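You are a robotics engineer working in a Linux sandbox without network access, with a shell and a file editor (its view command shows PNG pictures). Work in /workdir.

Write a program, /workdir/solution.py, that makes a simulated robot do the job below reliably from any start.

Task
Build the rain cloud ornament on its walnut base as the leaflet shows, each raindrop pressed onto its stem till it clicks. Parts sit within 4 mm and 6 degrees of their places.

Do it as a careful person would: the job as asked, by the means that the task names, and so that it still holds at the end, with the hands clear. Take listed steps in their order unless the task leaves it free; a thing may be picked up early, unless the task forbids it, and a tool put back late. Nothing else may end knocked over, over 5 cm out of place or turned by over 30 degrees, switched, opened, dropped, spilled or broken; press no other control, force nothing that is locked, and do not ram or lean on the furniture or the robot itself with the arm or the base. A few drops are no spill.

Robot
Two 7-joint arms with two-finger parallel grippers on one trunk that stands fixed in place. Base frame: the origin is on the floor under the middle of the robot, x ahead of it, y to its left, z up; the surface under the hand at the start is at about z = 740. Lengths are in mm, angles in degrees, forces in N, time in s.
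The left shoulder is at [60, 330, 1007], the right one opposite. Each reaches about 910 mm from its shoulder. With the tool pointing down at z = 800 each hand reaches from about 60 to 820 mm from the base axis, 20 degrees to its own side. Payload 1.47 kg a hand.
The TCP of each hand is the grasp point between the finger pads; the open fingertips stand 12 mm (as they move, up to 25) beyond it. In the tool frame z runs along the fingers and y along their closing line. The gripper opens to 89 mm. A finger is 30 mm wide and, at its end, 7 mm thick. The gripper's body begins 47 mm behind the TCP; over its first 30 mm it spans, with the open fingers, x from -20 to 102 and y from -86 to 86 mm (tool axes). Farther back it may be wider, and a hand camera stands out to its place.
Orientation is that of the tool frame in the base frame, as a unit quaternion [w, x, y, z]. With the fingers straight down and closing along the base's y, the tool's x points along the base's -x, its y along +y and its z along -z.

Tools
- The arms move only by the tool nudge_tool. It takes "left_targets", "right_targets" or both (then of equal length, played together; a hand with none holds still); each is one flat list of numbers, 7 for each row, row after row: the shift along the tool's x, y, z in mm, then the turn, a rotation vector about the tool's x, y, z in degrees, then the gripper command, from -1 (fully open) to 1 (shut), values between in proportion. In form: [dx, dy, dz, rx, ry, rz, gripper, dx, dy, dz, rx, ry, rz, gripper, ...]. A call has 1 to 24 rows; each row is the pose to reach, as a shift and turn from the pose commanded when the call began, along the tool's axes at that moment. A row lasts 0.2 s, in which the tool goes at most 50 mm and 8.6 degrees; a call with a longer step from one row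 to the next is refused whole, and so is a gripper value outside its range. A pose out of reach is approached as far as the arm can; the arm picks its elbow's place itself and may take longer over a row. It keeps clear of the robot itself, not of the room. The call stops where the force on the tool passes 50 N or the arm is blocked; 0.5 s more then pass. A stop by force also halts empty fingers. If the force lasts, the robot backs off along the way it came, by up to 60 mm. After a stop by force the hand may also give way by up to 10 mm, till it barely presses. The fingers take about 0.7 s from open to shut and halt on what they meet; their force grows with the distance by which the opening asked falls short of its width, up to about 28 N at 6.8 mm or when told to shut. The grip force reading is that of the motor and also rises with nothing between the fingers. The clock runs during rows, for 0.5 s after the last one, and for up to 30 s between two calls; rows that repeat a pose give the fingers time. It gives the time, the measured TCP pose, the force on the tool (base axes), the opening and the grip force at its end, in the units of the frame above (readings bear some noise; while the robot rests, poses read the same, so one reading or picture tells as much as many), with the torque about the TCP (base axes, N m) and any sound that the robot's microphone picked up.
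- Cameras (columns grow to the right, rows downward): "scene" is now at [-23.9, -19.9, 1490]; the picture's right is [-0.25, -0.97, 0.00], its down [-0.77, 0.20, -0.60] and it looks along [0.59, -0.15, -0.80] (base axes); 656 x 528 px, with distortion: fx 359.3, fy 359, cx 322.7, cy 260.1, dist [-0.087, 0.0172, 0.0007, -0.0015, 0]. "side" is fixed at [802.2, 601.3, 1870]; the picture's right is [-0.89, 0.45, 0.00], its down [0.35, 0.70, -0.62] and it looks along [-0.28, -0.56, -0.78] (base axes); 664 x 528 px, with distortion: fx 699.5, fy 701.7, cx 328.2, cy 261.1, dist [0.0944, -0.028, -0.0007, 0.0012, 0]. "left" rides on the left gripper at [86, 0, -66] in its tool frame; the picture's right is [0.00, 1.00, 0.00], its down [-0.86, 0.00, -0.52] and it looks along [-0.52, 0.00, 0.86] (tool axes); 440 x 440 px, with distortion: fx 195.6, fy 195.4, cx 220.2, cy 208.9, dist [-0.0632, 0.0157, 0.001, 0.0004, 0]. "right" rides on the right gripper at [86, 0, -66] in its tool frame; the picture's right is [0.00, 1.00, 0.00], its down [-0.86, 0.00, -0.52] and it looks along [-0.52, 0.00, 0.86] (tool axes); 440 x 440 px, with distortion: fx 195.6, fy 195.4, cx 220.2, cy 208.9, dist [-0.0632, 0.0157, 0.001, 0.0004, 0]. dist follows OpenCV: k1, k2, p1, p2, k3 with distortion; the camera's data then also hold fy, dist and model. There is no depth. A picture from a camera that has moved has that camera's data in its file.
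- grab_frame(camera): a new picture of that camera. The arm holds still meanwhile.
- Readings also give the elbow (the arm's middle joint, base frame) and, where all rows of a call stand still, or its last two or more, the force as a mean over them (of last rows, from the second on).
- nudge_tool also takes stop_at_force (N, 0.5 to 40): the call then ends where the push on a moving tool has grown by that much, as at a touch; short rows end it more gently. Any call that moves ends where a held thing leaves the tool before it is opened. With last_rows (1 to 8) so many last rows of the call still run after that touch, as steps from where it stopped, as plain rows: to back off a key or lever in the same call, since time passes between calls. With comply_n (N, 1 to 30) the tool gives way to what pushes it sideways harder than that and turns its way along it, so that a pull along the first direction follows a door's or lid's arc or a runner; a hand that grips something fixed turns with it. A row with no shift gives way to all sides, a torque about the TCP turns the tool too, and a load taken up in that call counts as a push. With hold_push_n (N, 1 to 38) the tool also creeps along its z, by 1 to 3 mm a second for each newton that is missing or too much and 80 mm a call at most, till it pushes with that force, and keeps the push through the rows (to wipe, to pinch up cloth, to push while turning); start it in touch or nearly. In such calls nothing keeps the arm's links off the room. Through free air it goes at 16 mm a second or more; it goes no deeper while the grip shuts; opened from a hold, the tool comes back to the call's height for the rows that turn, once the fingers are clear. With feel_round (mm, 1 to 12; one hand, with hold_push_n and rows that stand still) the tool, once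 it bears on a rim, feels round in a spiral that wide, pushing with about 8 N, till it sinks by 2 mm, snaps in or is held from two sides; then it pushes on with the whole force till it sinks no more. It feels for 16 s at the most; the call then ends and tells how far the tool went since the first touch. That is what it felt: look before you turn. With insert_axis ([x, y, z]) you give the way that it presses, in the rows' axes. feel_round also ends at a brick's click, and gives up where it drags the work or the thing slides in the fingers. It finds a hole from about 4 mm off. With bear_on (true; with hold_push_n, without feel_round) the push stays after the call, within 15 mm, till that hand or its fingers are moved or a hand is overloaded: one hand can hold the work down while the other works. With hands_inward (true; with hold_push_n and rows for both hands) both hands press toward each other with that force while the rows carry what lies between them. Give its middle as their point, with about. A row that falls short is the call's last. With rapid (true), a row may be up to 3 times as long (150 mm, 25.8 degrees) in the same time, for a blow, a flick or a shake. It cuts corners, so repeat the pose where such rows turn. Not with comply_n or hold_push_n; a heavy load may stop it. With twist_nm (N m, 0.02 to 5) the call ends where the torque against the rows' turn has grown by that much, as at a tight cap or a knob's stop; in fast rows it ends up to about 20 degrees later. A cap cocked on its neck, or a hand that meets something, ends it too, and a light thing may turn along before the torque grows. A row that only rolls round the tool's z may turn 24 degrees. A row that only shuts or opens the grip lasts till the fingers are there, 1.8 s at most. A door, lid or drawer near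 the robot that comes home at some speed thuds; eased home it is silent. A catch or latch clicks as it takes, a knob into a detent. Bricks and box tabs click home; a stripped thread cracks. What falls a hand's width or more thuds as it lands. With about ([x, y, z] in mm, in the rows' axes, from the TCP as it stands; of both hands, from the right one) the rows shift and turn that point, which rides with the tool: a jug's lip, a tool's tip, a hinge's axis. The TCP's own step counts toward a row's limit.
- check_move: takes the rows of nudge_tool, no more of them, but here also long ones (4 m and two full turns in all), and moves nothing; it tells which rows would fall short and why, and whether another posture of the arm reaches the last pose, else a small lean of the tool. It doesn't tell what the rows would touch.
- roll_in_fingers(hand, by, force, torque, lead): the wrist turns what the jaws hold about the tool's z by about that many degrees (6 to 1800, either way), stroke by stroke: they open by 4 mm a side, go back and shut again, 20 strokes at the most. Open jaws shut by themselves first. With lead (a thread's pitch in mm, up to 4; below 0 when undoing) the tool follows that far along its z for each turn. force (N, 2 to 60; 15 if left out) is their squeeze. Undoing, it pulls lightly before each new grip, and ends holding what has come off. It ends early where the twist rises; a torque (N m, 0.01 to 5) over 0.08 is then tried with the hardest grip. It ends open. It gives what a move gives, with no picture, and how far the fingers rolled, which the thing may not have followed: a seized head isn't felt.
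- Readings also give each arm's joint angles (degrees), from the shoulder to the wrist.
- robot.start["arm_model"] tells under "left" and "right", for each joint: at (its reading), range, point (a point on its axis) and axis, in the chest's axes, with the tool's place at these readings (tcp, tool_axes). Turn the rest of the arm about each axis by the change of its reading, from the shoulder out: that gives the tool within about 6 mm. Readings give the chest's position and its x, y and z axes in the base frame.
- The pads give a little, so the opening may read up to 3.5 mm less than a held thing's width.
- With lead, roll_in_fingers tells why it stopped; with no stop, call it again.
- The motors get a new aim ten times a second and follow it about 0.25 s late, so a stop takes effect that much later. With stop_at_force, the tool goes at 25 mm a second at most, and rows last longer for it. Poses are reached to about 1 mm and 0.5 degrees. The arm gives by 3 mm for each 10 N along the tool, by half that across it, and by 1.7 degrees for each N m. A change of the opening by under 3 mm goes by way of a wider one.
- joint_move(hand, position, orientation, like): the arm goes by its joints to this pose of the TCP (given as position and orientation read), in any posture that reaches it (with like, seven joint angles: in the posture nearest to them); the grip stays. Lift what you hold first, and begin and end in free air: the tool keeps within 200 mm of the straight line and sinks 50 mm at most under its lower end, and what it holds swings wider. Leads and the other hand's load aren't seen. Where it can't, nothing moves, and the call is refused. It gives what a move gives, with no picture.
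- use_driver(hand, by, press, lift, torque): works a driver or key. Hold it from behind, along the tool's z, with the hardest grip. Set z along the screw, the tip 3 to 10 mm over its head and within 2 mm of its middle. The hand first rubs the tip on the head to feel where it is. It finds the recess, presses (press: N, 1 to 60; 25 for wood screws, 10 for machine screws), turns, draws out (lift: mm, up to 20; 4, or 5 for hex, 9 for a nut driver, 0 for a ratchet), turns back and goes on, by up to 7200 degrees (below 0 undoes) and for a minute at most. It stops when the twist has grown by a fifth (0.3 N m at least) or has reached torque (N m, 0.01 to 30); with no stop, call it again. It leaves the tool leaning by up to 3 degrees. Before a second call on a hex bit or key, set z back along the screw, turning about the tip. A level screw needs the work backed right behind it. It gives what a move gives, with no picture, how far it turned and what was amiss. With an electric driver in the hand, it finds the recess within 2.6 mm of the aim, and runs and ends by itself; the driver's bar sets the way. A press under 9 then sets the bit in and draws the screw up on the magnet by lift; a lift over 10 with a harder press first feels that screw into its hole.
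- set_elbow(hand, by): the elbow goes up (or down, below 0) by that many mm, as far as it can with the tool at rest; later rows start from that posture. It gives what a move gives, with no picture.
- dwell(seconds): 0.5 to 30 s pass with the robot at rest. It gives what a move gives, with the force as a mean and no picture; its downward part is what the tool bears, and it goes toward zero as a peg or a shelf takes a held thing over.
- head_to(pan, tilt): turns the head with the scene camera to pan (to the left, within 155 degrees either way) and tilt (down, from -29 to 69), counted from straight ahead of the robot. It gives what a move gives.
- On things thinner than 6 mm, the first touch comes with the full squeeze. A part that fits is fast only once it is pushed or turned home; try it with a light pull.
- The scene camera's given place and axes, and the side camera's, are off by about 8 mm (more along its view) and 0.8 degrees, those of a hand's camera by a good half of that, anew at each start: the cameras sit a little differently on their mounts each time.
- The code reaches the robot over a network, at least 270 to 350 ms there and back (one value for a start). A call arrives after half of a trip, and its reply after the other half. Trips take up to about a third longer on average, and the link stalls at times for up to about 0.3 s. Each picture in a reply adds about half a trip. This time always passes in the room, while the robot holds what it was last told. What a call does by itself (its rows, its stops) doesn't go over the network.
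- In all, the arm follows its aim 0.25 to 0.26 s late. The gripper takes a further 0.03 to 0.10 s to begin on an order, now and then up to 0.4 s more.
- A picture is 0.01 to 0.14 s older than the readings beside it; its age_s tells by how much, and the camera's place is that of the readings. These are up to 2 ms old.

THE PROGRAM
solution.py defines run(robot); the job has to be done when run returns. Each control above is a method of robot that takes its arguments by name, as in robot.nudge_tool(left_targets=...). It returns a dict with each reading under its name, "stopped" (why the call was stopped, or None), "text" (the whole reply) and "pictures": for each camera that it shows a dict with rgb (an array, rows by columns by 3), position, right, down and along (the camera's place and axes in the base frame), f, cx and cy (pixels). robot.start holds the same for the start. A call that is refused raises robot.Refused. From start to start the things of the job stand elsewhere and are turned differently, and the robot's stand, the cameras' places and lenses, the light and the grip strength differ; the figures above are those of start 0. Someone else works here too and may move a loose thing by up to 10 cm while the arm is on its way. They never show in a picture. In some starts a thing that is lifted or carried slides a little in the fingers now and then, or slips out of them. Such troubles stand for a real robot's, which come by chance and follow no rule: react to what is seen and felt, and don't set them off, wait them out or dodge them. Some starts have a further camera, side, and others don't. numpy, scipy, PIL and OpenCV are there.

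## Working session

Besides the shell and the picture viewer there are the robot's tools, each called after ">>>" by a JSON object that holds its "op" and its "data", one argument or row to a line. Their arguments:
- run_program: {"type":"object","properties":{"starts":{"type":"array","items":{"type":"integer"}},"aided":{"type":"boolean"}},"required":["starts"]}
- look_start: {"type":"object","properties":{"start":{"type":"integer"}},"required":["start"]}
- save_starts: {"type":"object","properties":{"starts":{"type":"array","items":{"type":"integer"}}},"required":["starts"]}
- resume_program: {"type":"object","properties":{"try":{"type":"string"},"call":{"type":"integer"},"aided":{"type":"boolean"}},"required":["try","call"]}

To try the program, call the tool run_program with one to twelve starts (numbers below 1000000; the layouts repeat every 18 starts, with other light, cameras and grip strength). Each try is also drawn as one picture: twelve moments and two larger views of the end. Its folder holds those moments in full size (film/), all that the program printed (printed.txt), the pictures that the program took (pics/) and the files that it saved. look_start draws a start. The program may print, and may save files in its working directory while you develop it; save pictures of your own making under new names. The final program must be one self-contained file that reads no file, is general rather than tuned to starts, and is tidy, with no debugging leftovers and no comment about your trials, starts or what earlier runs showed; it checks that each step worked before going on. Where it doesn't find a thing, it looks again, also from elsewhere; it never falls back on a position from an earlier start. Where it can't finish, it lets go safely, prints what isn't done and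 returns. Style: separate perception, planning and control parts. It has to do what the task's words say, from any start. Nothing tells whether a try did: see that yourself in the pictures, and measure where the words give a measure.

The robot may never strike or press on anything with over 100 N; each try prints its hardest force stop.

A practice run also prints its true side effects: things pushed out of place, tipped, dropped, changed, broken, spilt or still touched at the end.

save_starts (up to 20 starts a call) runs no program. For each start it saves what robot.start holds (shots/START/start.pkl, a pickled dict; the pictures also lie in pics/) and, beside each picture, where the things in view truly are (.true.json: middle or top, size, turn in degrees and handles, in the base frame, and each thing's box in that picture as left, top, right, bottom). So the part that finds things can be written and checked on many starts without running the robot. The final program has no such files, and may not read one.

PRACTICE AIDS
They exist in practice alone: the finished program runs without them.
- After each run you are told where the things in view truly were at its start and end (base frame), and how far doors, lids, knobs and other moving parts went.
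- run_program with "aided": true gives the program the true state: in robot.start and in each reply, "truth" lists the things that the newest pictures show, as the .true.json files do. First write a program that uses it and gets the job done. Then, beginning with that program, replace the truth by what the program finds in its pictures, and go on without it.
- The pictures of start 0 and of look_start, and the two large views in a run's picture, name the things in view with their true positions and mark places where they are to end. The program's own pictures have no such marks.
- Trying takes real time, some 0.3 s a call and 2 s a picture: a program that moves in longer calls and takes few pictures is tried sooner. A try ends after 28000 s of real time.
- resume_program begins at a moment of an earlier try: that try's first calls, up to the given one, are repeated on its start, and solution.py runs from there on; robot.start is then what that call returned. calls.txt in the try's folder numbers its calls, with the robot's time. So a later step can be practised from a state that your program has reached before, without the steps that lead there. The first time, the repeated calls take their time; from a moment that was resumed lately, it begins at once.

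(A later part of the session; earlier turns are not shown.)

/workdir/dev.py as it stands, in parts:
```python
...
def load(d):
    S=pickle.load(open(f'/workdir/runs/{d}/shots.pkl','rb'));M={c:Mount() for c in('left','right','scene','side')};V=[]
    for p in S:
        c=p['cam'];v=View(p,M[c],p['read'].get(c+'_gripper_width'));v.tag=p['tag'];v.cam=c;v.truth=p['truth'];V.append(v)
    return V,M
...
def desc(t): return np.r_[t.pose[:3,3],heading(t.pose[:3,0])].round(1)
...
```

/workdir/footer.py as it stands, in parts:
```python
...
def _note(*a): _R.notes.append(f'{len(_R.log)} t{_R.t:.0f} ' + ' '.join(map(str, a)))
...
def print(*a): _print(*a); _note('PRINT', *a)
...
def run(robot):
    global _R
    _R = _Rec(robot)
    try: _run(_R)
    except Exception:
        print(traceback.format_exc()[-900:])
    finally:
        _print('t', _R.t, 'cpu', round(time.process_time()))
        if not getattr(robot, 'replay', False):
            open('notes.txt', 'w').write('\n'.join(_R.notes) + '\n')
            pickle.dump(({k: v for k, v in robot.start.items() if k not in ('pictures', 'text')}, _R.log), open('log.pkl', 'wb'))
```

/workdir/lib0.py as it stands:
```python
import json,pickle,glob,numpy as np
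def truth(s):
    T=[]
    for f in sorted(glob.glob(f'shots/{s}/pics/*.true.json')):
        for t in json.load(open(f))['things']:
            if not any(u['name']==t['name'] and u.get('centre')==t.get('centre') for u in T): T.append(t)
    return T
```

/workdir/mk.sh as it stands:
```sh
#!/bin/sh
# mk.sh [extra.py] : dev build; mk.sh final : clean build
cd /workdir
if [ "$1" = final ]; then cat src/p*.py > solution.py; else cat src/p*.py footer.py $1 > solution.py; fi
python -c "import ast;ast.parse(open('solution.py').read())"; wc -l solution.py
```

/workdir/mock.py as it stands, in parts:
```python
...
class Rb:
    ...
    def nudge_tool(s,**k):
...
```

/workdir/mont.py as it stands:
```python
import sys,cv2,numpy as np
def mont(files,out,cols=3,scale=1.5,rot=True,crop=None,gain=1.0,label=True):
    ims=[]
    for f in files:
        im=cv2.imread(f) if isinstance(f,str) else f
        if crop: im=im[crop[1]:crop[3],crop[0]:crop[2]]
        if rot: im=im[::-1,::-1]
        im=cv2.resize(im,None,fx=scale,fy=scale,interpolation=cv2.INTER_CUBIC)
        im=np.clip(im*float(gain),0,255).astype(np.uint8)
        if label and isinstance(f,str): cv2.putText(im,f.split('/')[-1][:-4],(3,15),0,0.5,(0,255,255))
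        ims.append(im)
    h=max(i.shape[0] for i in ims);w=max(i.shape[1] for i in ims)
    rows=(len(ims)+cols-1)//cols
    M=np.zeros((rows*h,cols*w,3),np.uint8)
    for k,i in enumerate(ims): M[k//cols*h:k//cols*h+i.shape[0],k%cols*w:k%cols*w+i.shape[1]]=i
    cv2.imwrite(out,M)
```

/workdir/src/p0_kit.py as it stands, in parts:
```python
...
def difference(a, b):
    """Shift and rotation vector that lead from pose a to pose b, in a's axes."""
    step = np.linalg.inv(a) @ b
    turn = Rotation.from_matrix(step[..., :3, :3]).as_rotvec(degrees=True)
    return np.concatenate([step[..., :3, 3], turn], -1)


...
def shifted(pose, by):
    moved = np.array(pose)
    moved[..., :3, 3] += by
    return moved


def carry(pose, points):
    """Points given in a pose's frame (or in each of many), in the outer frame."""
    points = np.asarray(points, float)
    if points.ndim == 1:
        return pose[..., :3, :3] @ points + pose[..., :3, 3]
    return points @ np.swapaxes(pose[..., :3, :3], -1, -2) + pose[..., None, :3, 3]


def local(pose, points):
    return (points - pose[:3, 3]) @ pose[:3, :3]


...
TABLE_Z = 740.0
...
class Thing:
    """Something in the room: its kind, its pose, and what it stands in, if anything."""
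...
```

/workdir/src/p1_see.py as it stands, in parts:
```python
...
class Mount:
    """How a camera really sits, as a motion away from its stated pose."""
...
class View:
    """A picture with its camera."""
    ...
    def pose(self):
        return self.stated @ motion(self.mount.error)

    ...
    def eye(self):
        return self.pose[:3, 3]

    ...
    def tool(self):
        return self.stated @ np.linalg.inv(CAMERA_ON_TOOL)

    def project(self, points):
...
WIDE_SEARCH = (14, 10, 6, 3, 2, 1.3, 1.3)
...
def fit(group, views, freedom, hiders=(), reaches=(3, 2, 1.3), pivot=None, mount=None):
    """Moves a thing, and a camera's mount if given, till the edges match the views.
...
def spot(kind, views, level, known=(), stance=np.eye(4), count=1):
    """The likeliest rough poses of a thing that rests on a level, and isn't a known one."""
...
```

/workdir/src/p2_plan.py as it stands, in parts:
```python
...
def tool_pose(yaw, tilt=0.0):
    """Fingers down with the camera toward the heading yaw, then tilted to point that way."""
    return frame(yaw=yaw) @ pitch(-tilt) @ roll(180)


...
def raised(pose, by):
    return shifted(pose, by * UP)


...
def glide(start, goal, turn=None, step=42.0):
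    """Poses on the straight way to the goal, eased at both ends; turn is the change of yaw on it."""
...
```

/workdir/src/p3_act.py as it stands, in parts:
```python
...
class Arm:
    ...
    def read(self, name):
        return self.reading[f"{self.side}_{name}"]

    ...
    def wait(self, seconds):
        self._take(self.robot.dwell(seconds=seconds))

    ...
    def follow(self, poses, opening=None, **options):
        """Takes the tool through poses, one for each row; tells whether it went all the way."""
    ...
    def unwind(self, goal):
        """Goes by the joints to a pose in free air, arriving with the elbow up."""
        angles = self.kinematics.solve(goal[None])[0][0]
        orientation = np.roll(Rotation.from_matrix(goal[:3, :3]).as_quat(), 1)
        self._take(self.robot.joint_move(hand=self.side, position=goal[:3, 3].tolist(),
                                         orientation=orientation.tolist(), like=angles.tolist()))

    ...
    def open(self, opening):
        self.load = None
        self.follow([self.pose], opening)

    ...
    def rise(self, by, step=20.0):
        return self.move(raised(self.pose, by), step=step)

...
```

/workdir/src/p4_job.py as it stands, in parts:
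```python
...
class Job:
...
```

```bash
cd /workdir && sed -i "s/if not getattr(robot, 'replay', False):/if getattr(robot, 'replay', False) is not True:/" footer.py && grep -n replay mock.py footer.py; cat runs/009_start2/pics/006_left.json; echo; ls runs/009_start2/pics | grep png | tr '\n' ' '; ls runs/009_start2/film; tail -32 runs/009_start2/calls.txt | tr '\n' ';'; for s in 0 1 6 7 8 10 11 13 14 15; do echo "== $s"; cat runs/009_start$s/printed.txt | cut -c1-150; done
```

```text
mock.py:8:    replay=True
footer.py:74:        if getattr(robot, 'replay', False) is not True:
{"position": [511.9, 126.8, 1196.1], "right": [-0.337, -0.9415, -0.0042], "down": [-0.9053, 0.3229, 0.2762], "along": [-0.2586, 0.0968, -0.9611], "f": 195.6, "cx": 220.2, "cy": 208.9, "fy": 195.4, "dist": [-0.0632, 0.0157, 0.001, 0.0004, 0], "model": "radial", "age_s": 0.032}
000_left.png 000_right.png 000_scene.png 000_side.png 006_left.png 009_left.png 012_scene.png 014_right.png 017_right.png 020_right.png 022_right.png 025_right.png 027_right.png 033_left.png 037_left.png 040_left.png 042_left.png 049_right.png 056_right.png 060_right.png 067_right.png 073_right.png 081_right.png 087_right.png 095_right.png 101_right.png 110_right.png 112_right.png 120_right.png 124_right.png 134_right.png 138_right.png 143_right.png 147_right.png 156_right.png 158_right.png 165_right.png 168_right.png 176_right.png 181_right.png 188_right.png 192_right.png 197_right.png 201_right.png 210_right.png 213_right.png 218_right.png 221_right.png 229_right.png 231_right.png 237_right.png 240_right.png 247_right.png 250_right.png 255_right.png 258_right.png 268_right.png 270_right.png 275_right.png 279_right.png 286_right.png 288_right.png 294_right.png 297_right.png 306_right.png 309_right.png 316_right.png 324_right.png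 00_0s.png
01_24s.png
02_59s.png
03_94s.png
04_119s.png
05_150s.png
06_178s.png
07_223s.png
08_279s.png
09_345s.png
10_431s.png
11_508s.png
260 440.6 s nudge_tool;261 441.8 s nudge_tool;262 442.9 s nudge_tool;263 443.9 s nudge_tool;264 445.0 s nudge_tool;265 447.4 s nudge_tool;266 448.6 s nudge_tool;267 450.3 s nudge_tool;268 450.8 s grab_frame;269 456.2 s nudge_tool;270 456.6 s grab_frame;271 461.7 s nudge_tool;272 463.1 s nudge_tool;273 465.4 s dwell;274 466.8 s nudge_tool;275 468.3 s nudge_tool;276 471.7 s nudge_tool;277 472.0 s grab_frame;278 477.2 s nudge_tool;279 478.6 s nudge_tool;280 480.9 s dwell;281 482.2 s nudge_tool;282 483.6 s nudge_tool;283 487.9 s nudge_tool;284 488.3 s grab_frame;285 493.4 s nudge_tool;286 494.9 s nudge_tool;287 497.2 s dwell;288 498.5 s nudge_tool;289 499.9 s nudge_tool;290 506.0 s nudge_tool;291 508.0 s nudge_tool;== 0
short stem at +72 mm: the short stem didn't go in
short stem at +72 mm: the short stem didn't go in
raindrop at -36 mm: the raindrop is no longer where it was
The ornament is built.
t 785.8 cpu 29
== 1
post at -110 mm: the fingers met something on the way to the post
post at -110 mm: the fingers met something on the way to the post
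The ornament is built.
t 690.3 cpu 29
== 6
post at -110 mm: the fingers met something on the way to the post
post at +110 mm: the post didn't go in
post at +110 mm: the post didn't go in
post at +110 mm: the post didn't go in
Giving up: post at +110 mm failed 3 times
Not done: post at +110 mm; white cloud at +0 mm; sun at +62 mm; gray cloud at -62 mm
t 697.3 cpu 27
== 7
post at -110 mm: the fingers met something on the way to the post
The ornament is built.
t 681.9 cpu 30
== 8
raindrop at +36 mm: there is no free way for the hand
raindrop at +36 mm: there is no free way for the hand
raindrop at +36 mm: the raindrop didn't click
Giving up: raindrop at +36 mm failed 3 times
Clearing the right hand: the raindrop can't be brought to its place as it is held
Not done: raindrop at +36 mm; post at -110 mm; post at +110 mm; white cloud at +0 mm; sun at +62 mm; gray cloud at -62 mm
t 478.7 cpu 26
== 10
raindrop at -36 mm: the raindrop slipped out of the fingers
raindrop at -36 mm: the fingers met something on the way to the raindrop
raindrop at -36 mm: there is no free way for the hand
Giving up: raindrop at -36 mm failed 3 times
Not done: raindrop at -36 mm; raindrop at +36 mm; post at -110 mm; post at +110 mm; white cloud at +0 mm; sun at +62 mm; gray cloud at -62 mm
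t 470.2 cpu 24
== 11
post at -110 mm: the fingers met something on the way to the post
post at -110 mm: the fingers met something on the way to the post
The ornament is built.
t 709.0 cpu 30
== 13
short stem at -72 mm: the short stem slipped out of the fingers
short stem at +72 mm: the left arm fell short: stopped in row 9 (left hand): the force on the tool passed its limit at 50 N (the readings are from aft
short stem at +72 mm: the left arm fell short: out of reach
short stem at +72 mm: the left arm fell short: stopped in row 2 (left hand): the force on the tool passed its limit at 50 N (the readings are from aft
Giving up: short stem at +72 mm failed 3 times
Not done: short stem at +72 mm; long stem at -36 mm; long stem at +36 mm; raindrop at +0 mm; raindrop at -72 mm; raindrop at +72 mm; raindrop at -36 m
t 245.7 cpu 21
== 14
short stem at -72 mm: the short stem didn't go in
short stem at +72 mm: the short stem didn't go in
long stem at -36 mm: the long stem didn't go in
raindrop at +72 mm: the raindrop slipped out of the fingers
raindrop at +72 mm: the raindrop didn't click
raindrop at +72 mm: the raindrop didn't click
Giving up: raindrop at +72 mm failed 3 times
Not done: raindrop at +72 mm; raindrop at -36 mm; raindrop at +36 mm; post at -110 mm; post at +110 mm; white cloud at +0 mm; sun at +62 mm; gray clou
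t 632.6 cpu 22
== 15
short stem at -72 mm: the short stem didn't go in
long stem at +36 mm: the long stem didn't go in
raindrop at -72 mm: the raindrop didn't click
raindrop at -72 mm: the raindrop didn't click
raindrop at -72 mm: the raindrop didn't click
Giving up: raindrop at -72 mm failed 3 times
Clearing the right hand: the raindrop can't be brought to its place as it is held
Not done: raindrop at -72 mm; raindrop at +72 mm; raindrop at -36 mm; raindrop at +36 mm; post at -110 mm; post at +110 mm; white cloud at +0 mm; sun 
t 539.7 cpu 21
```

```bash
cd /workdir && python -c "
from mont import mont
d='runs/009_start2/'
mont([d+'pics/309_right.png',d+'pics/316_right.png',d+'pics/324_right.png'],'pics/m.png',3,1.3,rot=False,gain=1.2)
"; ls runs/009_start15/pics | grep png | tr '\n' ' '; grep -n grab runs/009_start15/calls.txt | cut -d: -f2 | cut -d' ' -f1,2 | tr '\n' ';'
```

```text
000_left.png 000_right.png 000_scene.png 000_side.png 006_left.png 009_left.png 012_scene.png 014_right.png 017_right.png 020_right.png 022_right.png 025_right.png 027_right.png 033_left.png 037_left.png 040_left.png 042_left.png 049_right.png 056_right.png 060_right.png 070_right.png 076_right.png 084_right.png 092_right.png 100_right.png 108_right.png 116_right.png 121_right.png 131_right.png 134_right.png 140_right.png 144_right.png 152_right.png 160_right.png 168_right.png 171_right.png 177_right.png 180_right.png 187_right.png 192_right.png 199_right.png 201_right.png 207_right.png 210_right.png 219_right.png 226_right.png 236_right.png 239_right.png 245_right.png 248_right.png 256_right.png 262_right.png 269_right.png 274_right.png 282_right.png 287_right.png 293_right.png 298_right.png 307_right.png 310_right.png 317_right.png 320_right.png 330_right.png 332_right.png 338_right.png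 341_right.png 353_right.png 366_right.png 5 11.3;7 13.6;10 18.5;12 21.0;14 24.2;16 30.8;18 35.2;20 39.8;22 43.8;26 60.5;29 67.4;31 72.3;33 75.3;38 98.2;44 106.2;47 112.2;55 122.4;60 129.3;67 138.6;74 147.8;81 156.8;88 165.8;95 174.6;99 184.1;108 196.0;111 204.7;116 211.7;119 218.0;127 228.3;134 237.3;141 246.9;144 255.8;149 262.4;152 269.6;158 276.7;163 282.4;169 290.5;171 297.0;176 304.8;179 311.6;187 321.3;194 329.1;203 340.9;206 349.5;211 357.3;214 364.4;222 374.1;227 380.4;234 388.9;239 395.1;246 403.5;251 409.9;257 417.5;261 424.9;270 436.0;272 441.7;279 451.0;282 457.9;291 469.0;293 474.2;299 482.4;302 488.7;313 505.1;325 526.7;
```

View /workdir/pics/m.png

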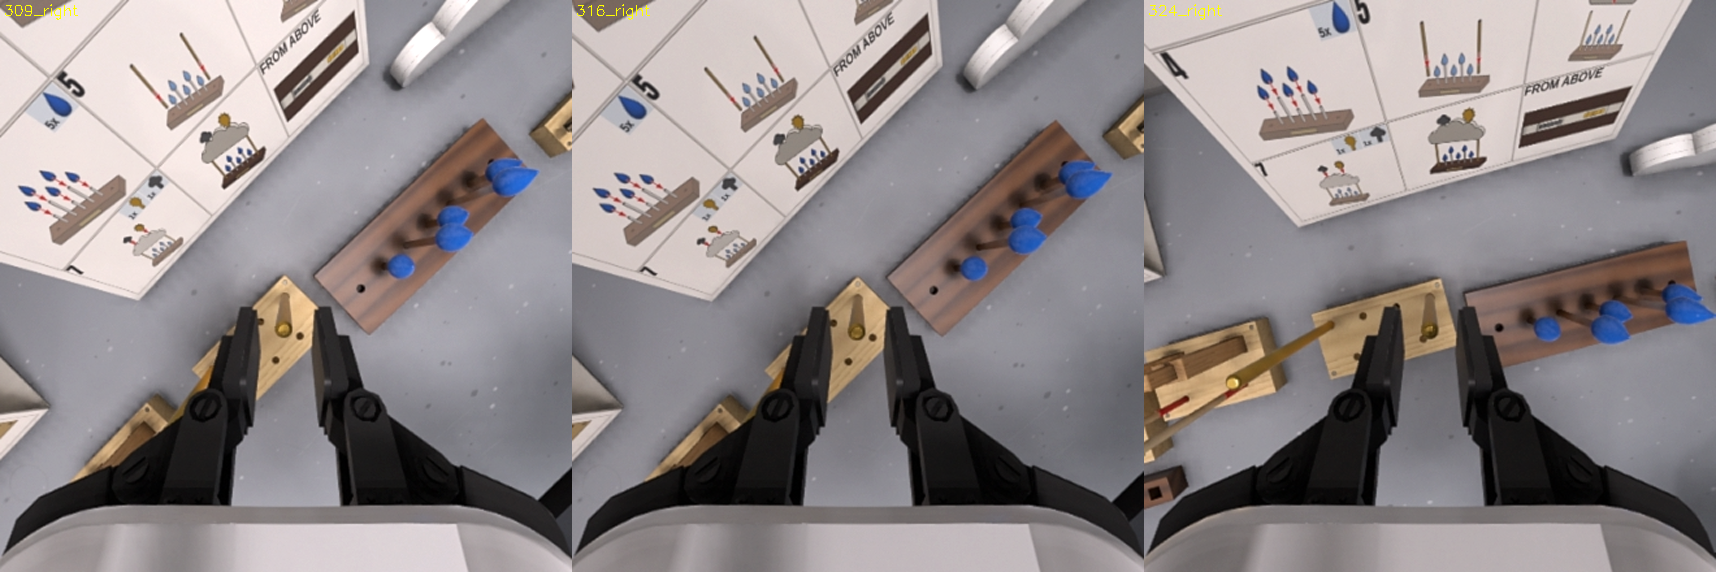

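```bash
cd /workdir && python -c "
from mont import mont
d='runs/009_start15/pics/'
mont([d+'%03d_right.png'%i for i in (49,56,60,70,76,84,92,100,108,116,121,131)],'pics/m.png',4,2.0,rot=False,gain=1.3,crop=(110,130,330,350))
"
```

```text
(no output)
```

View /workdir/pics/m.png

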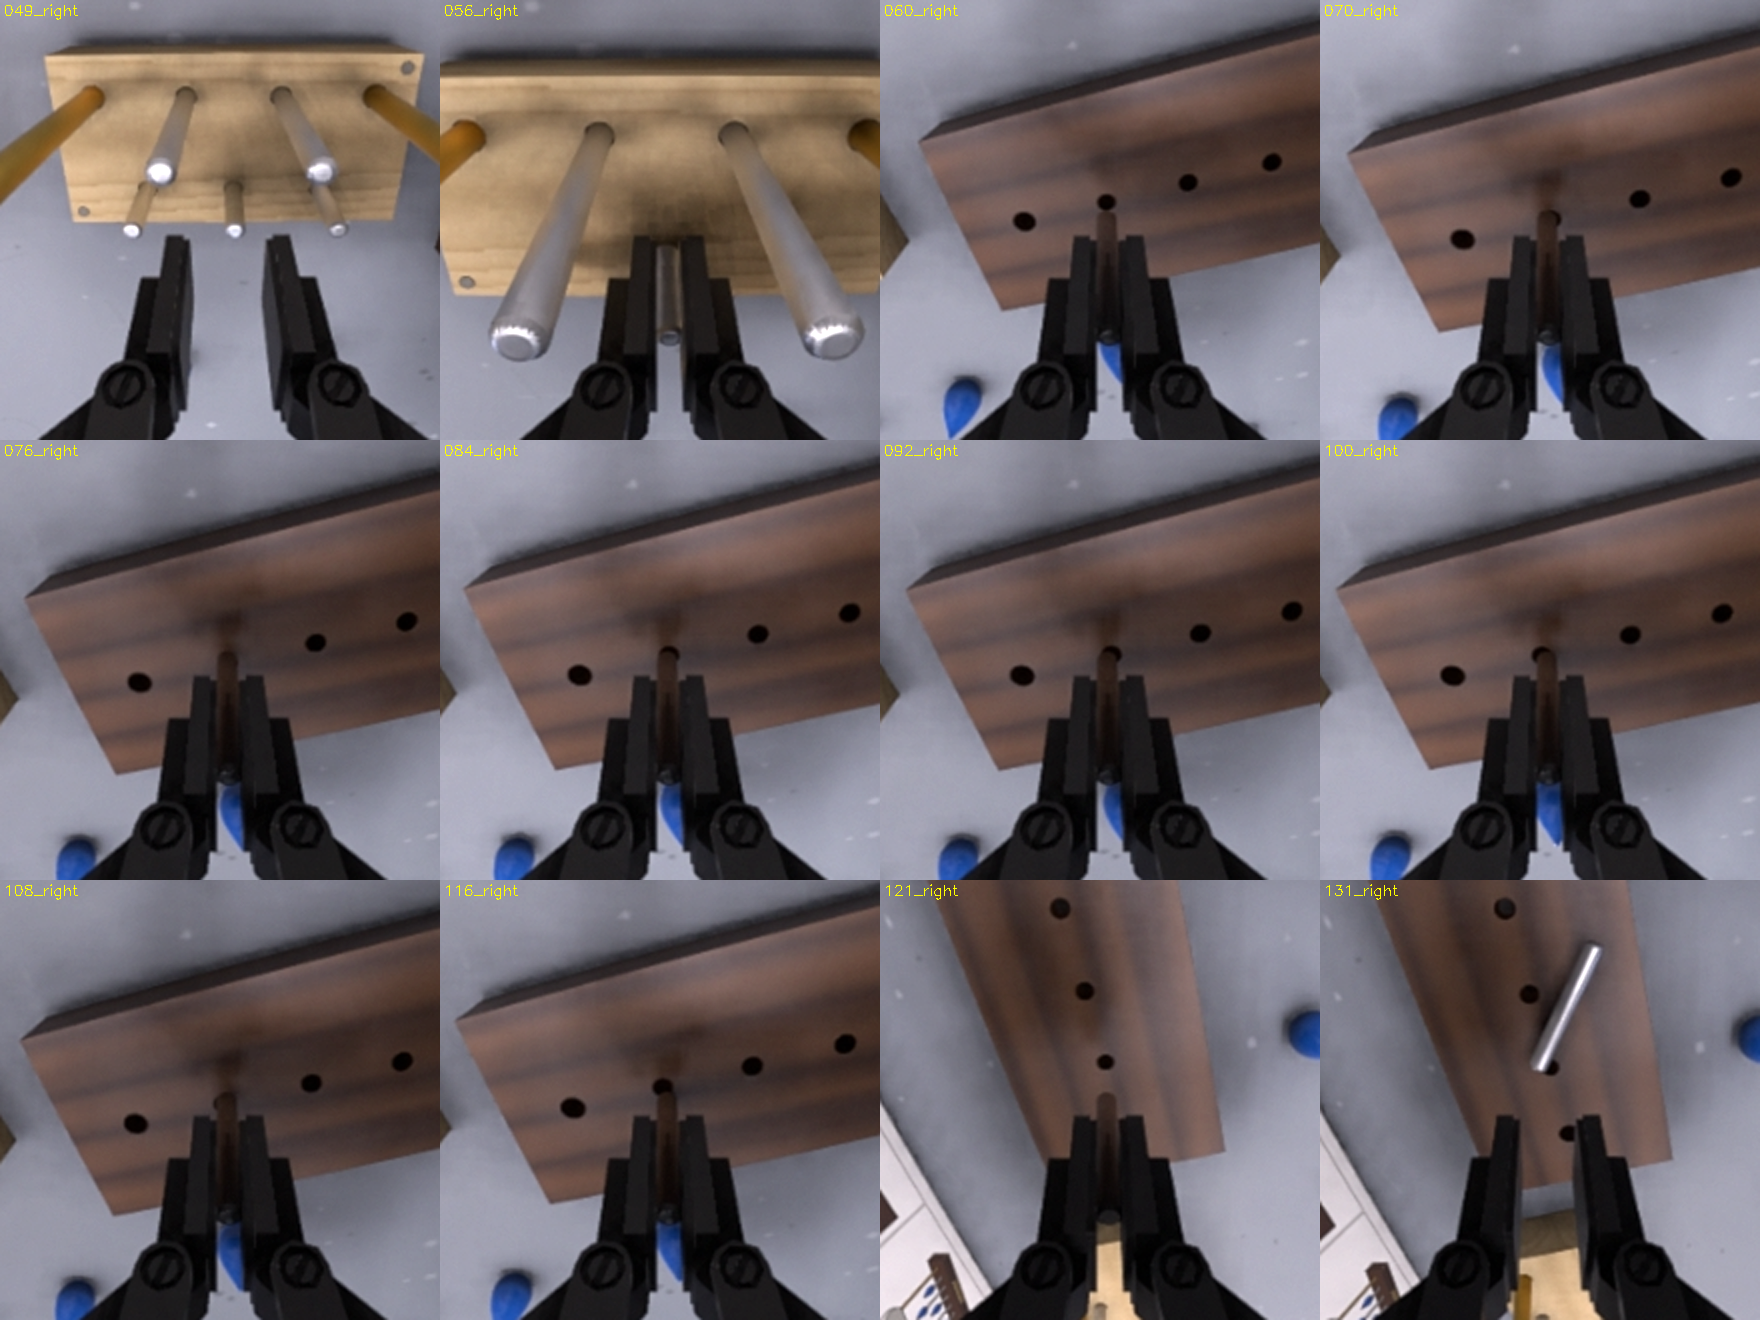

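```bash
cd /workdir && cat >> dev.py <<'EOF'
def pic(run,n,mount,opening=89):
    f=glob.glob(f'/workdir/runs/{run}/pics/{n:03d}_*.png')[0];p=json.load(open(f[:-3]+'json'));p['rgb']=cv2.imread(f)[...,::-1]
    return View(p,mount,opening)
EOF
cat > t9.py <<'EOF'
from dev import *
run='009_start15';M=Mount()
own=[pic(run,n,M) for n in (14,17,20,22,25,27)]
base=spot('base',own,740)[0]
fit([base], own, (30, 30, 3, 0, 0, 10), (), WIDE_SEARCH, mount=M)
print(desc(base),M.error)
for n in (60,70,76,84,92,100,108,116,121,131):
    v=pic(run,n,M,8 if n<131 else 17);b=Thing('base',base.pose.copy())
    fit([b],[v],(3,3,0,0,0,2))
    holes=carry(b.pose,[[-72,0,26],[72,0,26]]);h=holes[np.argmin(np.linalg.norm(holes-v.tool[:3,3],axis=1))]
    print(n,'base moved',difference(base.pose,b.pose)[[0,1,5]],'tool',v.tool[:3,3],'axis',v.tool[2,:3],'hole in tool',local(v.tool,h),'px',v.project(h), 'tip px',v.project(carry(v.tool,[[15.5,4,25],[15.5,-4,25]])).mean(0))
EOF
python t9.py
```

```text
[ 583.2 -213.2  740.5  -92.1] [-1.53 -7.49 -3.61  0.04 -0.05  0.29]
60 base moved [ 0.26 -0.28 -0.03] tool [ 586.28 -141.24  838.37] axis [ 0.13 -0.   -0.99] hole in tool [-9.8   0.56 71.21] px [222.89 230.44] tip px [223.09 243.6 ]
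70 base moved [-0.28 -0.49 -0.03] tool [ 586.65 -139.48  824.53] axis [ 0.12 -0.01 -0.99] hole in tool [-8.01  2.1  57.49] px [225.02 238.99] tip px [223.09 243.6 ]
76 base moved [ 0.03 -0.63 -0.04] tool [ 587.65 -141.5   824.43] axis [ 0.12 -0.01 -0.99] hole in tool [-9.57  0.79 57.2 ] px [223.4  240.71] tip px [223.09 243.6 ]
84 base moved [ 0.06 -0.44 -0.06] tool [ 583.86 -139.51  824.06] axis [ 0.13 -0.   -0.99] hole in tool [-5.65  1.35 57.33] px [224.12 236.85] tip px [223.09 243.6 ]
92 base moved [-0.22 -0.32 -0.04] tool [ 584.22 -138.42  824.31] axis [ 0.13 -0.   -0.99] hole in tool [-5.64  2.23 57.58] px [225.2  236.63] tip px [223.09 243.6 ]
100 base moved [-0.1  -0.18 -0.03] tool [ 583.92 -142.42  824.03] axis [ 0.12 -0.   -0.99] hole in tool [-5.86 -1.62 57.27] px [220.43 237.12] tip px [223.09 243.6 ]
108 base moved [ 0.19 -0.49 -0.05] tool [ 587.56 -143.33  824.34] axis [ 0.13 -0.   -0.99] hole in tool [-9.91 -0.89 57.06] px [221.34 241.15] tip px [223.09 243.6 ]
116 base moved [-0.39 -0.64 -0.04] tool [ 579.82 -140.89  824.5 ] axis [ 0.13 -0.   -0.99] hole in tool [-2.29 -1.39 58.21] px [220.69 232.88] tip px [223.09 243.6 ]
121 base moved [-0.37 -0.11 -0.02] tool [ 585.69 -139.64  854.19] axis [ 0.13 -0.01 -0.99] hole in tool [-10.18   0.23  87.11] px [222.31 220.5 ] tip px [223.09 243.6 ]
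131 base moved [-0.34 -0.17  0.  ] tool [ 587.96 -139.39  848.27] axis [ 0.14 -0.01 -0.99] hole in tool [-9.12  2.41 81.28] px [224.76 223.14] tip px [223.09 243.6 ]
```

```bash
cd /workdir && cat > ex3.py <<'EOF'

def _run(robot):
    job = Job(robot); left, arm = job.arms
    for a in (arm, left): a.rise(max(TABLE_Z + 360 - a.pose[2, 3], 0), step=42.0)
    left.unwind(left.rest_pose)
    P = shifted(tool_pose(15, 7.5), [585, -140, 1100])
    arm.unwind(P)
    arm.follow(glide(arm.pose, raised(P, -100)), 0.0)
    cmd = np.zeros(3); p0 = arm.pose[:3, 3]; R = P[:3, :3]
    def go(tag, *pts, **k):
        nonlocal cmd
        rows = [[*((np.array(p, float) - cmd) @ R), 0, 0, 0, 1] for p in pts]
        arm.reading = robot.nudge_tool(right_targets=np.ravel(rows).tolist(), **k); cmd = np.array(pts[-1], float)
        _note(tag, cmd, arm.pose[:3, 3] - p0 - cmd, np.array(arm.read('joint angles')))
    def ramp(a, b, n): return list(np.linspace(a, b, n + 1)[1:])
    for k in ({}, {'stop_at_force': 6}):
        for z in (-8, -13, -13, -33): go('A', *ramp(cmd, [0, 0, z], 2), **k)
        go('A', [0, 0, 0])
    for ax in (1, 0):
        for v in np.r_[0.5:3.1:0.5, 2.5:-3.1:-0.5, -2.5:0.1:0.5]: go('B', np.eye(3)[ax] * v)
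    for d in ([0, 5, 0], [0, -5, 0], [5, 0, 0], [-5, 0, 0]):
        go('C', d); go('C', [0, 0, 0]); go('C', *ramp(cmd, [0, 0, -5], 2), stop_at_force=3); go('C', *ramp(cmd, [0, 0, -20], 5), stop_at_force=3)
    for d in ([0, 5, 0], [0, -5, 0], [5, 0, 0], [-5, 0, 0]):
        go('D', d); go('D', *[[0, a * (-1) ** i, -i] for i, a in enumerate((3, 2.5, 2, 1.5, 1, 0.5, 0))]); go('D', *ramp(cmd, [0, 0, -12], 2), stop_at_force=3)
    for i in range(3): go('E', cmd)
    arm.wait(3); _note('W', arm.pose[:3, 3] - p0 - cmd)
EOF
./mk.sh ex3.py
```

```text
1739 solution.py
```

>>> {"op": "run_program", "data": {
  "starts": [15,3,14],
  "aided": true
}}

```text
start 15: the program ran to its end; ended at 123 s after 95 calls; force stops 0; side effects: none; picture: runs/010_start15/film.png
truly, at the start (base frame, mm): walnut base middle [584.0, -214.0, 753.0], turned -92.0 degrees; brass post middle [642.0, 110.0, 832.0], turned -90.0 degrees; brass post middle [642.0, -10.0, 832.0], turned -90.0 degrees; short stem middle [598.0, 90.0, 775.0], turned -90.0 degrees; long stem middle [642.0, 70.0, 795.0], turned -90.0 degrees; short stem middle [598.0, 50.0, 775.0], turned -90.0 degrees; long stem middle [642.0, 30.0, 795.0], turned -90.0 degrees; short stem middle [598.0, 10.0, 775.0], turned -90.0 degrees; white cloud middle [765.0, -406.0, 793.0], turned -78.0 degrees; small gray cloud middle [540.0, -410.0, 779.0], turned -90.0 degrees; sun middle [540.0, -500.0, 790.0], turned -90.0 degrees; raindrop middle [354.0, -176.0, 758.0], turned -152.0 degrees; raindrop middle [450.0, 89.0, 758.0], turned 29.0 degrees; raindrop middle [483.0, -118.0, 758.0], turned 174.0 degrees; raindrop middle [450.0, -348.0, 758.0], turned -29.0 degrees; raindrop middle [462.0, -6.0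, 758.0], turned 157.0 degrees
truly, at the end (base frame, mm): walnut base middle [584.0, -214.0, 753.0], turned -92.0 degrees; brass post middle [642.0, 110.0, 832.0], turned -90.0 degrees; brass post middle [642.0, -10.0, 832.0], turned -90.0 degrees; short stem middle [598.0, 90.0, 775.0], turned -90.0 degrees; long stem middle [642.0, 70.0, 795.0], turned -90.0 degrees; short stem middle [598.0, 50.0, 775.0], turned -90.0 degrees; long stem middle [642.0, 30.0, 795.0], turned -90.0 degrees; short stem middle [598.0, 10.0, 775.0], turned -90.0 degrees; white cloud middle [765.0, -406.0, 793.0], turned -78.0 degrees; small gray cloud middle [540.0, -410.0, 779.0], turned -90.0 degrees; sun middle [540.0, -500.0, 790.0], turned -90.0 degrees; raindrop middle [354.0, -176.0, 758.0], turned -152.0 degrees; raindrop middle [450.0, 89.0, 758.0], turned 29.0 degrees; raindrop middle [483.0, -118.0, 758.0], turned 174.0 degrees; raindrop middle [450.0, -348.0, 758.0], turned -29.0 degrees; raindrop middle [462.0, -6.0, 758.0], turned 157.0 degrees
t 122.6 cpu 1

start 3: the program ran to its end; ended at 122 s after 95 calls; force stops 0; side effects: none; picture: runs/010_start3/film.png
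truly, at the start (base frame, mm): walnut base middle [579.0, -186.0, 753.0], turned 86.0 degrees; brass post middle [642.0, 110.0, 832.0], turned -90.0 degrees; brass post middle [642.0, -10.0, 832.0], turned -90.0 degrees; short stem middle [598.0, 90.0, 775.0], turned -90.0 degrees; long stem middle [642.0, 70.0, 795.0], turned -90.0 degrees; short stem middle [598.0, 50.0, 775.0], turned -90.0 degrees; long stem middle [642.0, 30.0, 795.0], turned -90.0 degrees; short stem middle [598.0, 10.0, 775.0], turned -90.0 degrees; white cloud middle [728.0, -444.0, 793.0], turned -62.0 degrees; small gray cloud middle [540.0, -410.0, 779.0], turned -90.0 degrees; sun middle [540.0, -500.0, 790.0], turned -90.0 degrees; raindrop middle [527.0, 66.0, 758.0], turned 56.0 degrees; raindrop middle [447.0, -204.0, 758.0], turned 116.0 degrees; raindrop middle [476.0, -155.0, 758.0], turned 71.0 degrees; raindrop middle [482.0, 199.0, 758.0], turned 16.0 degrees; raindrop middle [417.0, -395.0, 758.0], turned 148.0 degrees
truly, at the end (base frame, mm): walnut base middle [579.0, -186.0, 753.0], turned 86.0 degrees; brass post middle [642.0, 110.0, 832.0], turned -90.0 degrees; brass post middle [642.0, -10.0, 832.0], turned -90.0 degrees; short stem middle [598.0, 90.0, 775.0], turned -90.0 degrees; long stem middle [642.0, 70.0, 795.0], turned -90.0 degrees; short stem middle [598.0, 50.0, 775.0], turned -90.0 degrees; long stem middle [642.0, 30.0, 795.0], turned -90.0 degrees; short stem middle [598.0, 10.0, 775.0], turned -90.0 degrees; white cloud middle [728.0, -444.0, 793.0], turned -62.0 degrees; small gray cloud middle [540.0, -410.0, 779.0], turned -90.0 degrees; sun middle [540.0, -500.0, 790.0], turned -90.0 degrees; raindrop middle [527.0, 66.0, 758.0], turned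 56.0 degrees; raindrop middle [447.0, -204.0, 758.0], turned 116.0 degrees; raindrop middle [476.0, -155.0, 758.0], turned 71.0 degrees; raindrop middle [482.0, 199.0, 758.0], turned 16.0 degrees; raindrop middle [417.0, -395.0, 758.0], turned 148.0 degrees
t 121.9 cpu 1

start 14: the program ran to its end; ended at 128 s after 95 calls; force stops 0; side effects: none; picture: runs/010_start14/film.png
truly, at the start (base frame, mm): walnut base middle [570.0, -223.0, 753.0], turned -89.0 degrees; brass post middle [642.0, 60.0, 832.0], turned -90.0 degrees; brass post middle [642.0, -60.0, 832.0], turned -90.0 degrees; short stem middle [598.0, 40.0, 775.0], turned -90.0 degrees; long stem middle [642.0, 20.0, 795.0], turned -90.0 degrees; short stem middle [598.0, 0.0, 775.0], turned -90.0 degrees; long stem middle [642.0, -20.0, 795.0], turned -90.0 degrees; short stem middle [598.0, -40.0, 775.0], turned -90.0 degrees; white cloud middle [678.0, -417.0, 793.0], turned -90.0 degrees; small gray cloud middle [540.0, -460.0, 779.0], turned -90.0 degrees; sun middle [540.0, -550.0, 790.0], turned -90.0 degrees; raindrop middle [515.0, 135.0, 758.0], turned 175.0 degrees; raindrop middle [365.0, -8.0, 758.0], turned -49.0 degrees; raindrop middle [452.0, -38.0, 758.0], turned 21.0 degrees; raindrop middle [406.0, -177.0, 758.0], turned -158.0 degrees; raindrop middle [504.0, 52.0, 758.0], turned 150.0 degrees
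truly, at the end (base frame, mm): walnut base middle [570.0, -223.0, 753.0], turned -89.0 degrees; brass post middle [642.0, 60.0, 832.0], turned -90.0 degrees; brass post middle [642.0, -60.0, 832.0], turned -90.0 degrees; short stem middle [598.0, 40.0, 775.0], turned -90.0 degrees; long stem middle [642.0, 20.0, 795.0], turned -90.0 degrees; short stem middle [598.0, 0.0, 775.0], turned -90.0 degrees; long stem middle [642.0, -20.0, 795.0], turned -90.0 degrees; short stem middle [598.0, -40.0, 775.0], turned -90.0 degrees; white cloud middle [678.0, -417.0, 793.0], turned -90.0 degrees; small gray cloud middle [540.0, -460.0, 779.0], turned -90.0 degrees; sun middle [540.0, -550.0, 790.0], turned -90.0 degrees; raindrop middle [515.0, 135.0, 758.0], turned 175.0 degrees; raindrop middle [365.0, -8.0, 758.0], turned -49.0 degrees; raindrop middle [452.0, -38.0, 758.0], turned 21.0 degrees; raindrop middle [406.0, -177.0, 758.0], turned -158.0 degrees; raindrop middle [504.0, 52.0, 758.0], turned 150.0 degrees
t 128.2 cpu 1
```

```bash
cd /workdir && cat runs/010_start15/notes.txt | sed 's/  */ /g; s/\[ /[/g; s/ \]/]/g; s/^[0-9]* t[0-9]* //' | awk '{print}' | cut -c1-100
```

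```text
A [0. 0. -8.] [-0.4 -1.6 0.6] [22. 10.7 -2. 101.9 -0.6 59.6 5.2]
A [0. 0. -13.] [-1.9 0. 0.5] [22.1 10.7 -1.9 102.7 -0.6 58.7 5.4]
A [0. 0. -13.] [-1.9 -0.1 0.5] [22.1 10.7 -1.9 102.7 -0.6 58.7 5.4]
A [0. 0. -33.] [-2.3 -1.5 1.2] [22. 11.4 -1.9 105.1 -0.6 55.8 5.3]
A [0. 0. 0.] [-3.1 -4. -0.3] [21.8 9.8 -1.9 101.9 -0.6 60.5 5.1]
A [0. 0. -8.] [-2.8 -3.4 1.9] [21.8 10.1 -1.8 102.5 -0.6 59.6 5.1]
A [0. 0. -13.] [-3.8 -3.3 2.5] [21.8 10.1 -1.8 103.2 -0.6 58.9 5.2]
A [0. 0. -13.] [-3.8 -3.4 2.7] [21.8 10.1 -1.8 103.2 -0.6 58.9 5.2]
A [0. 0. -33.] [-2.7 -2.4 1.5] [21.8 11.2 -1.7 105.3 -0.6 55.7 5.3]
A [0. 0. 0.] [-2.8 -2.7 2.4] [21.7 9.9 -1.6 101.3 -0.7 60.9 5.2]
B [0. 0.5 0.] [-2.5 -2.3 2.4] [21.7 10. -1.6 101.3 -0.7 60.9 5.3]
B [0. 1. 0.] [-2.6 -2.7 2.] [21.7 10. -1.6 101.3 -0.7 60.9 5.3]
B [0. 1.5 0.] [-2.5 -2.1 2.] [21.8 10.1 -1.5 101.1 -0.7 61. 5.5]
B [0. 2. 0.] [-2.5 -2.6 1.9] [21.8 10.1 -1.5 101.1 -0.7 60.9 5.4]
B [0. 2.5 0.] [-3.4 -2. 2.1] [21.9 10.1 -1.5 101.2 -0.7 61. 5.6]
B [0. 3. 0.] [-3.4 -2.5 2.1] [21.9 10. -1.5 101.2 -0.7 60.9 5.6]
B [0. 2.5 0.] [-3.4 -2. 2.1] [21.9 10. -1.5 101.2 -0.7 60.9 5.6]
B [0. 2. 0.] [-3.2 -2.5 2.2] [21.8 9.9 -1.5 101.4 -0.7 60.9 5.5]
B [0. 1.5 0.] [-3.2 -1.9 2.2] [21.8 9.9 -1.5 101.3 -0.7 60.9 5.5]
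B [0. 1. 0.] [-2.4 -1.6 2.] [21.8 10.1 -1.5 101.1 -0.7 61. 5.5]
B [0. 0.5 0.] [-2.8 -2.2 2.1] [21.7 10. -1.5 101.3 -0.7 60.9 5.4]
B [0. 0. 0.] [-2.8 -1.6 2.] [21.7 10. -1.5 101.3 -0.7 60.9 5.4]
B [-0. -0.5 -0.] [-2. -2.3 2.] [21.6 10.1 -1.6 101.2 -0.6 60.9 5.2]
B [-0. -1. -0.] [-2.9 -1.1 2.] [21.7 9.9 -1.6 101.4 -0.7 60.9 5.3]
B [-0. -1.5 -0.] [-3.2 -1.8 2.] [21.6 9.8 -1.6 101.6 -0.6 60.9 5.2]
B [-0. -2. -0.] [-2.6 -2.3 2.3] [21.5 9.8 -1.6 101.5 -0.6 60.8 5.]
B [-0. -2.5 -0.] [-2.8 -2.9 1.9] [21.4 9.7 -1.7 101.6 -0.6 60.8 4.9]
B [-0. -3. -0.] [-2.8 -2.3 2.] [21.4 9.7 -1.7 101.6 -0.6 60.8 4.9]
B [-0. -2.5 -0.] [-2.4 -1.7 2.2] [21.5 9.8 -1.6 101.5 -0.6 60.9 5.]
B [-0. -2. -0.] [-2.4 -2.4 2.1] [21.5 9.8 -1.6 101.5 -0.6 60.9 5.]
B [-0. -1.5 -0.] [-2.3 -2. 2.] [21.6 9.9 -1.6 101.3 -0.6 60.9 5.1]
B [-0. -1. -0.] [-3.3 -1.9 2.1] [21.6 9.8 -1.6 101.6 -0.7 60.9 5.2]
B [-0. -0.5 -0.] [-2.8 -1.7 2.2] [21.6 9.9 -1.5 101.4 -0.7 60.9 5.3]
B [0. 0. 0.] [-1.9 -1.5 2.4] [21.6 10.1 -1.5 101.1 -0.7 61. 5.3]
B [0.5 0. 0.] [-2.8 -1.8 2.4] [21.6 10.1 -1.5 101.1 -0.7 61. 5.3]
B [1. 0. 0.] [-3.3 -1.7 2.4] [21.6 10.1 -1.5 101.1 -0.7 61. 5.3]
B [1.5 0. 0.] [-2.7 -2.2 2.2] [21.6 10.2 -1.5 100.9 -0.7 61.1 5.2]
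B [2. 0. 0.] [-3.2 -2.1 2.3] [21.6 10.2 -1.5 100.9 -0.7 61. 5.2]
B [2.5 0. 0.] [-2.1 -2.4 2.] [21.5 10.5 -1.6 100.6 -0.6 61.1 5.1]
B [3. 0. 0.] [-2.7 -2.3 2.] [21.5 10.5 -1.6 100.6 -0.6 61.1 5.1]
B [2.5 0. 0.] [-2.2 -2.3 2.] [21.5 10.5 -1.6 100.6 -0.6 61.1 5.1]
B [2. 0. 0.] [-2.8 -2.1 2.] [21.6 10.3 -1.5 100.8 -0.7 61. 5.2]
B [1.5 0. 0.] [-2.2 -2.1 2.] [21.6 10.4 -1.5 100.8 -0.7 61. 5.2]
B [1. 0. 0.] [-2.6 -1.4 2.1] [21.6 10.2 -1.5 101. -0.7 61. 5.3]
B [0.5 0. 0.] [-3.1 -1.5 2.3] [21.6 10. -1.5 101.2 -0.7 60.9 5.4]
B [0. 0. 0.] [-2.6 -1.5 2.2] [21.7 10. -1.5 101.2 -0.7 60.9 5.4]
B [-0.5 -0. -0.] [-2.2 -2.5 2.2] [21.6 9.9 -1.5 101.4 -0.7 60.9 5.3]
B [-1. -0. -0.] [-2.8 -2.1 3.3] [21.6 9.7 -1.5 101.4 -0.7 61. 5.3]
B [-1.5 -0. -0.] [-1.1 -1.4 1.9] [21.6 10.1 -1.5 101.2 -0.7 61. 5.4]
B [-2. -0. -0.] [-1.8 -2.2 2.1] [21.6 9.7 -1.5 101.6 -0.7 60.9 5.3]
B [-2.5 -0. -0.] [-1.4 -3.2 2.2] [21.6 9.7 -1.5 101.7 -0.7 60.9 5.2]
B [-3. -0. -0.] [-2.2 -2.7 2.2] [21.6 9.5 -1.5 101.9 -0.7 60.8 5.3]
B [-2.5 -0. -0.] [-2.6 -2.8 2.3] [21.6 9.5 -1.5 101.9 -0.7 60.8 5.3]
B [-2. -0. -0.] [-2.7 -2. 2.1] [21.7 9.6 -1.4 101.7 -0.7 60.9 5.4]
B [-1.5 -0. -0.] [-2. -2.1 2.4] [21.6 9.8 -1.5 101.5 -0.7 60.9 5.3]
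B [-1. -0. -0.] [-2.6 -2.1 2.3] [21.6 9.8 -1.5 101.5 -0.7 60.9 5.3]
B [-0.5 -0. -0.] [-2.2 -2.3 2.3] [21.6 9.9 -1.5 101.3 -0.7 60.9 5.3]
B [0. 0. 0.] [-2.9 -2.2 2.2] [21.6 9.9 -1.5 101.4 -0.7 60.9 5.3]
C [0. 5. 0.] [-2.7 -2.5 1.7] [21.9 10.3 -1.3 100.9 -0.8 61. 5.9]
C [0. 0. 0.] [-1.9 -2.1 2.1] [21.5 10.1 -1.4 101.1 -0.7 60.9 5.3]
C [0. 0. -5.] [-1.4 -0.9 2.4] [21.6 10.4 -1.4 101.4 -0.7 60.4 5.4]
C [0. 0. -20.] [-2.6 -2.1 1.7] [21.5 10.7 -1.4 103.7 -0.7 57.9 5.3]
C [0. -5. 0.] [-1. -2.3 2.3] [21. 9.9 -1.5 101.4 -0.6 60.9 4.7]
C [0. 0. 0.] [-1.8 -2.6 1.7] [21.4 10.1 -1.3 101.2 -0.7 60.9 5.3]
C [0. 0. -5.] [-2.1 -2.3 1.4] [21.4 10.2 -1.3 101.9 -0.7 60.1 5.3]
C [0. 0. -20.] [-2.5 -2.2 2.2] [21.3 10.7 -1.2 103.6 -0.7 57.9 5.4]
C [5. 0. 0.] [-2.6 -1.9 1.8] [21.2 10.9 -1.2 100.1 -0.7 61.2 5.1]
C [0. 0. 0.] [-2.2 -0.5 2.4] [21.4 10.1 -1.1 101.1 -0.8 60.9 5.5]
C [0. 0. -5.] [-2.8 -1.9 1.1] [21.3 10.2 -1.1 102. -0.8 60. 5.4]
C [0. 0. -20.] [-3. -2. 2.2] [21.2 10.6 -1.1 103.7 -0.8 57.9 5.4]
C [-5. 0. 0.] [-4. -1.4 3.] [21.4 8.8 -0.9 102.7 -0.9 60.7 5.7]
C [0. 0. 0.] [-3.7 -2.8 3.7] [21.1 9.7 -1. 101.4 -0.8 61.1 5.3]
C [0. 0. -5.] [-2.4 -3.2 2.] [21.1 10.1 -1. 101.9 -0.8 60.2 5.3]
C [0. 0. -20.] [-1.4 -3.3 1.5] [21. 10.8 -1. 103.5 -0.8 57.8 5.2]
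D [0. 5. 0.] [-2.4 -2.5 2.7] [21.3 10.3 -0.7 100.8 -0.9 61.1 5.9]
D [0. 0. -6.] [-2.5 -2.5 1.3] [21. 10.2 -0.9 102.1 -0.8 59.9 5.4]
D [0. 0. -12.] [-3.3 -2.5 1.6] [21. 10.3 -0.8 103. -0.8 59. 5.4]
D [0. -5. 0.] [-2.4 -2.8 1.9] [20.6 9.6 -1. 101.8 -0.7 60.8 4.7]
D [0. 0. -6.] [-2.7 -2. 1.1] [20.9 10.2 -0.7 102.2 -0.8 59.9 5.4]
D [0. 0. -12.] [-2.2 -1.6 0.8] [20.9 10.5 -0.7 102.8 -0.9 58.9 5.5]
D [5. 0. 0.] [-3.6 -2.5 1.3] [20.7 10.7 -0.8 100.4 -0.8 61.1 5.2]
D [0. 0. -6.] [-3.7 -2.5 1.8] [20.8 9.9 -0.6 102.4 -0.9 59.9 5.4]
D [0. 0. -12.] [-3.2 -2.3 1.9] [20.8 10.2 -0.6 103. -0.9 59. 5.5]
D [-5. 0. 0.] [-4. -2.4 1.9] [20.9 8.8 -0.5 102.9 -0.9 60.5 5.7]
D [0. 0. -6.] [-2.6 -2. 2.1] [20.7 10.1 -0.5 102.1 -0.9 59.9 5.5]
D [0. 0. -12.] [-2.7 -2.7 1.3] [20.6 10.3 -0.5 102.9 -0.9 58.9 5.4]
E [0. 0. -12.] [-2.8 -2.6 0.9] [20.7 10.3 -0.5 103. -0.9 58.9 5.4]
E [0. 0. -12.] [-2.8 -2.6 1.] [20.7 10.3 -0.5 103. -0.9 58.9 5.4]
E [0. 0. -12.] [-2.8 -2.6 1.] [20.7 10.3 -0.5 103. -0.9 58.9 5.4]
W [-2.8 -2.5 1.]
```

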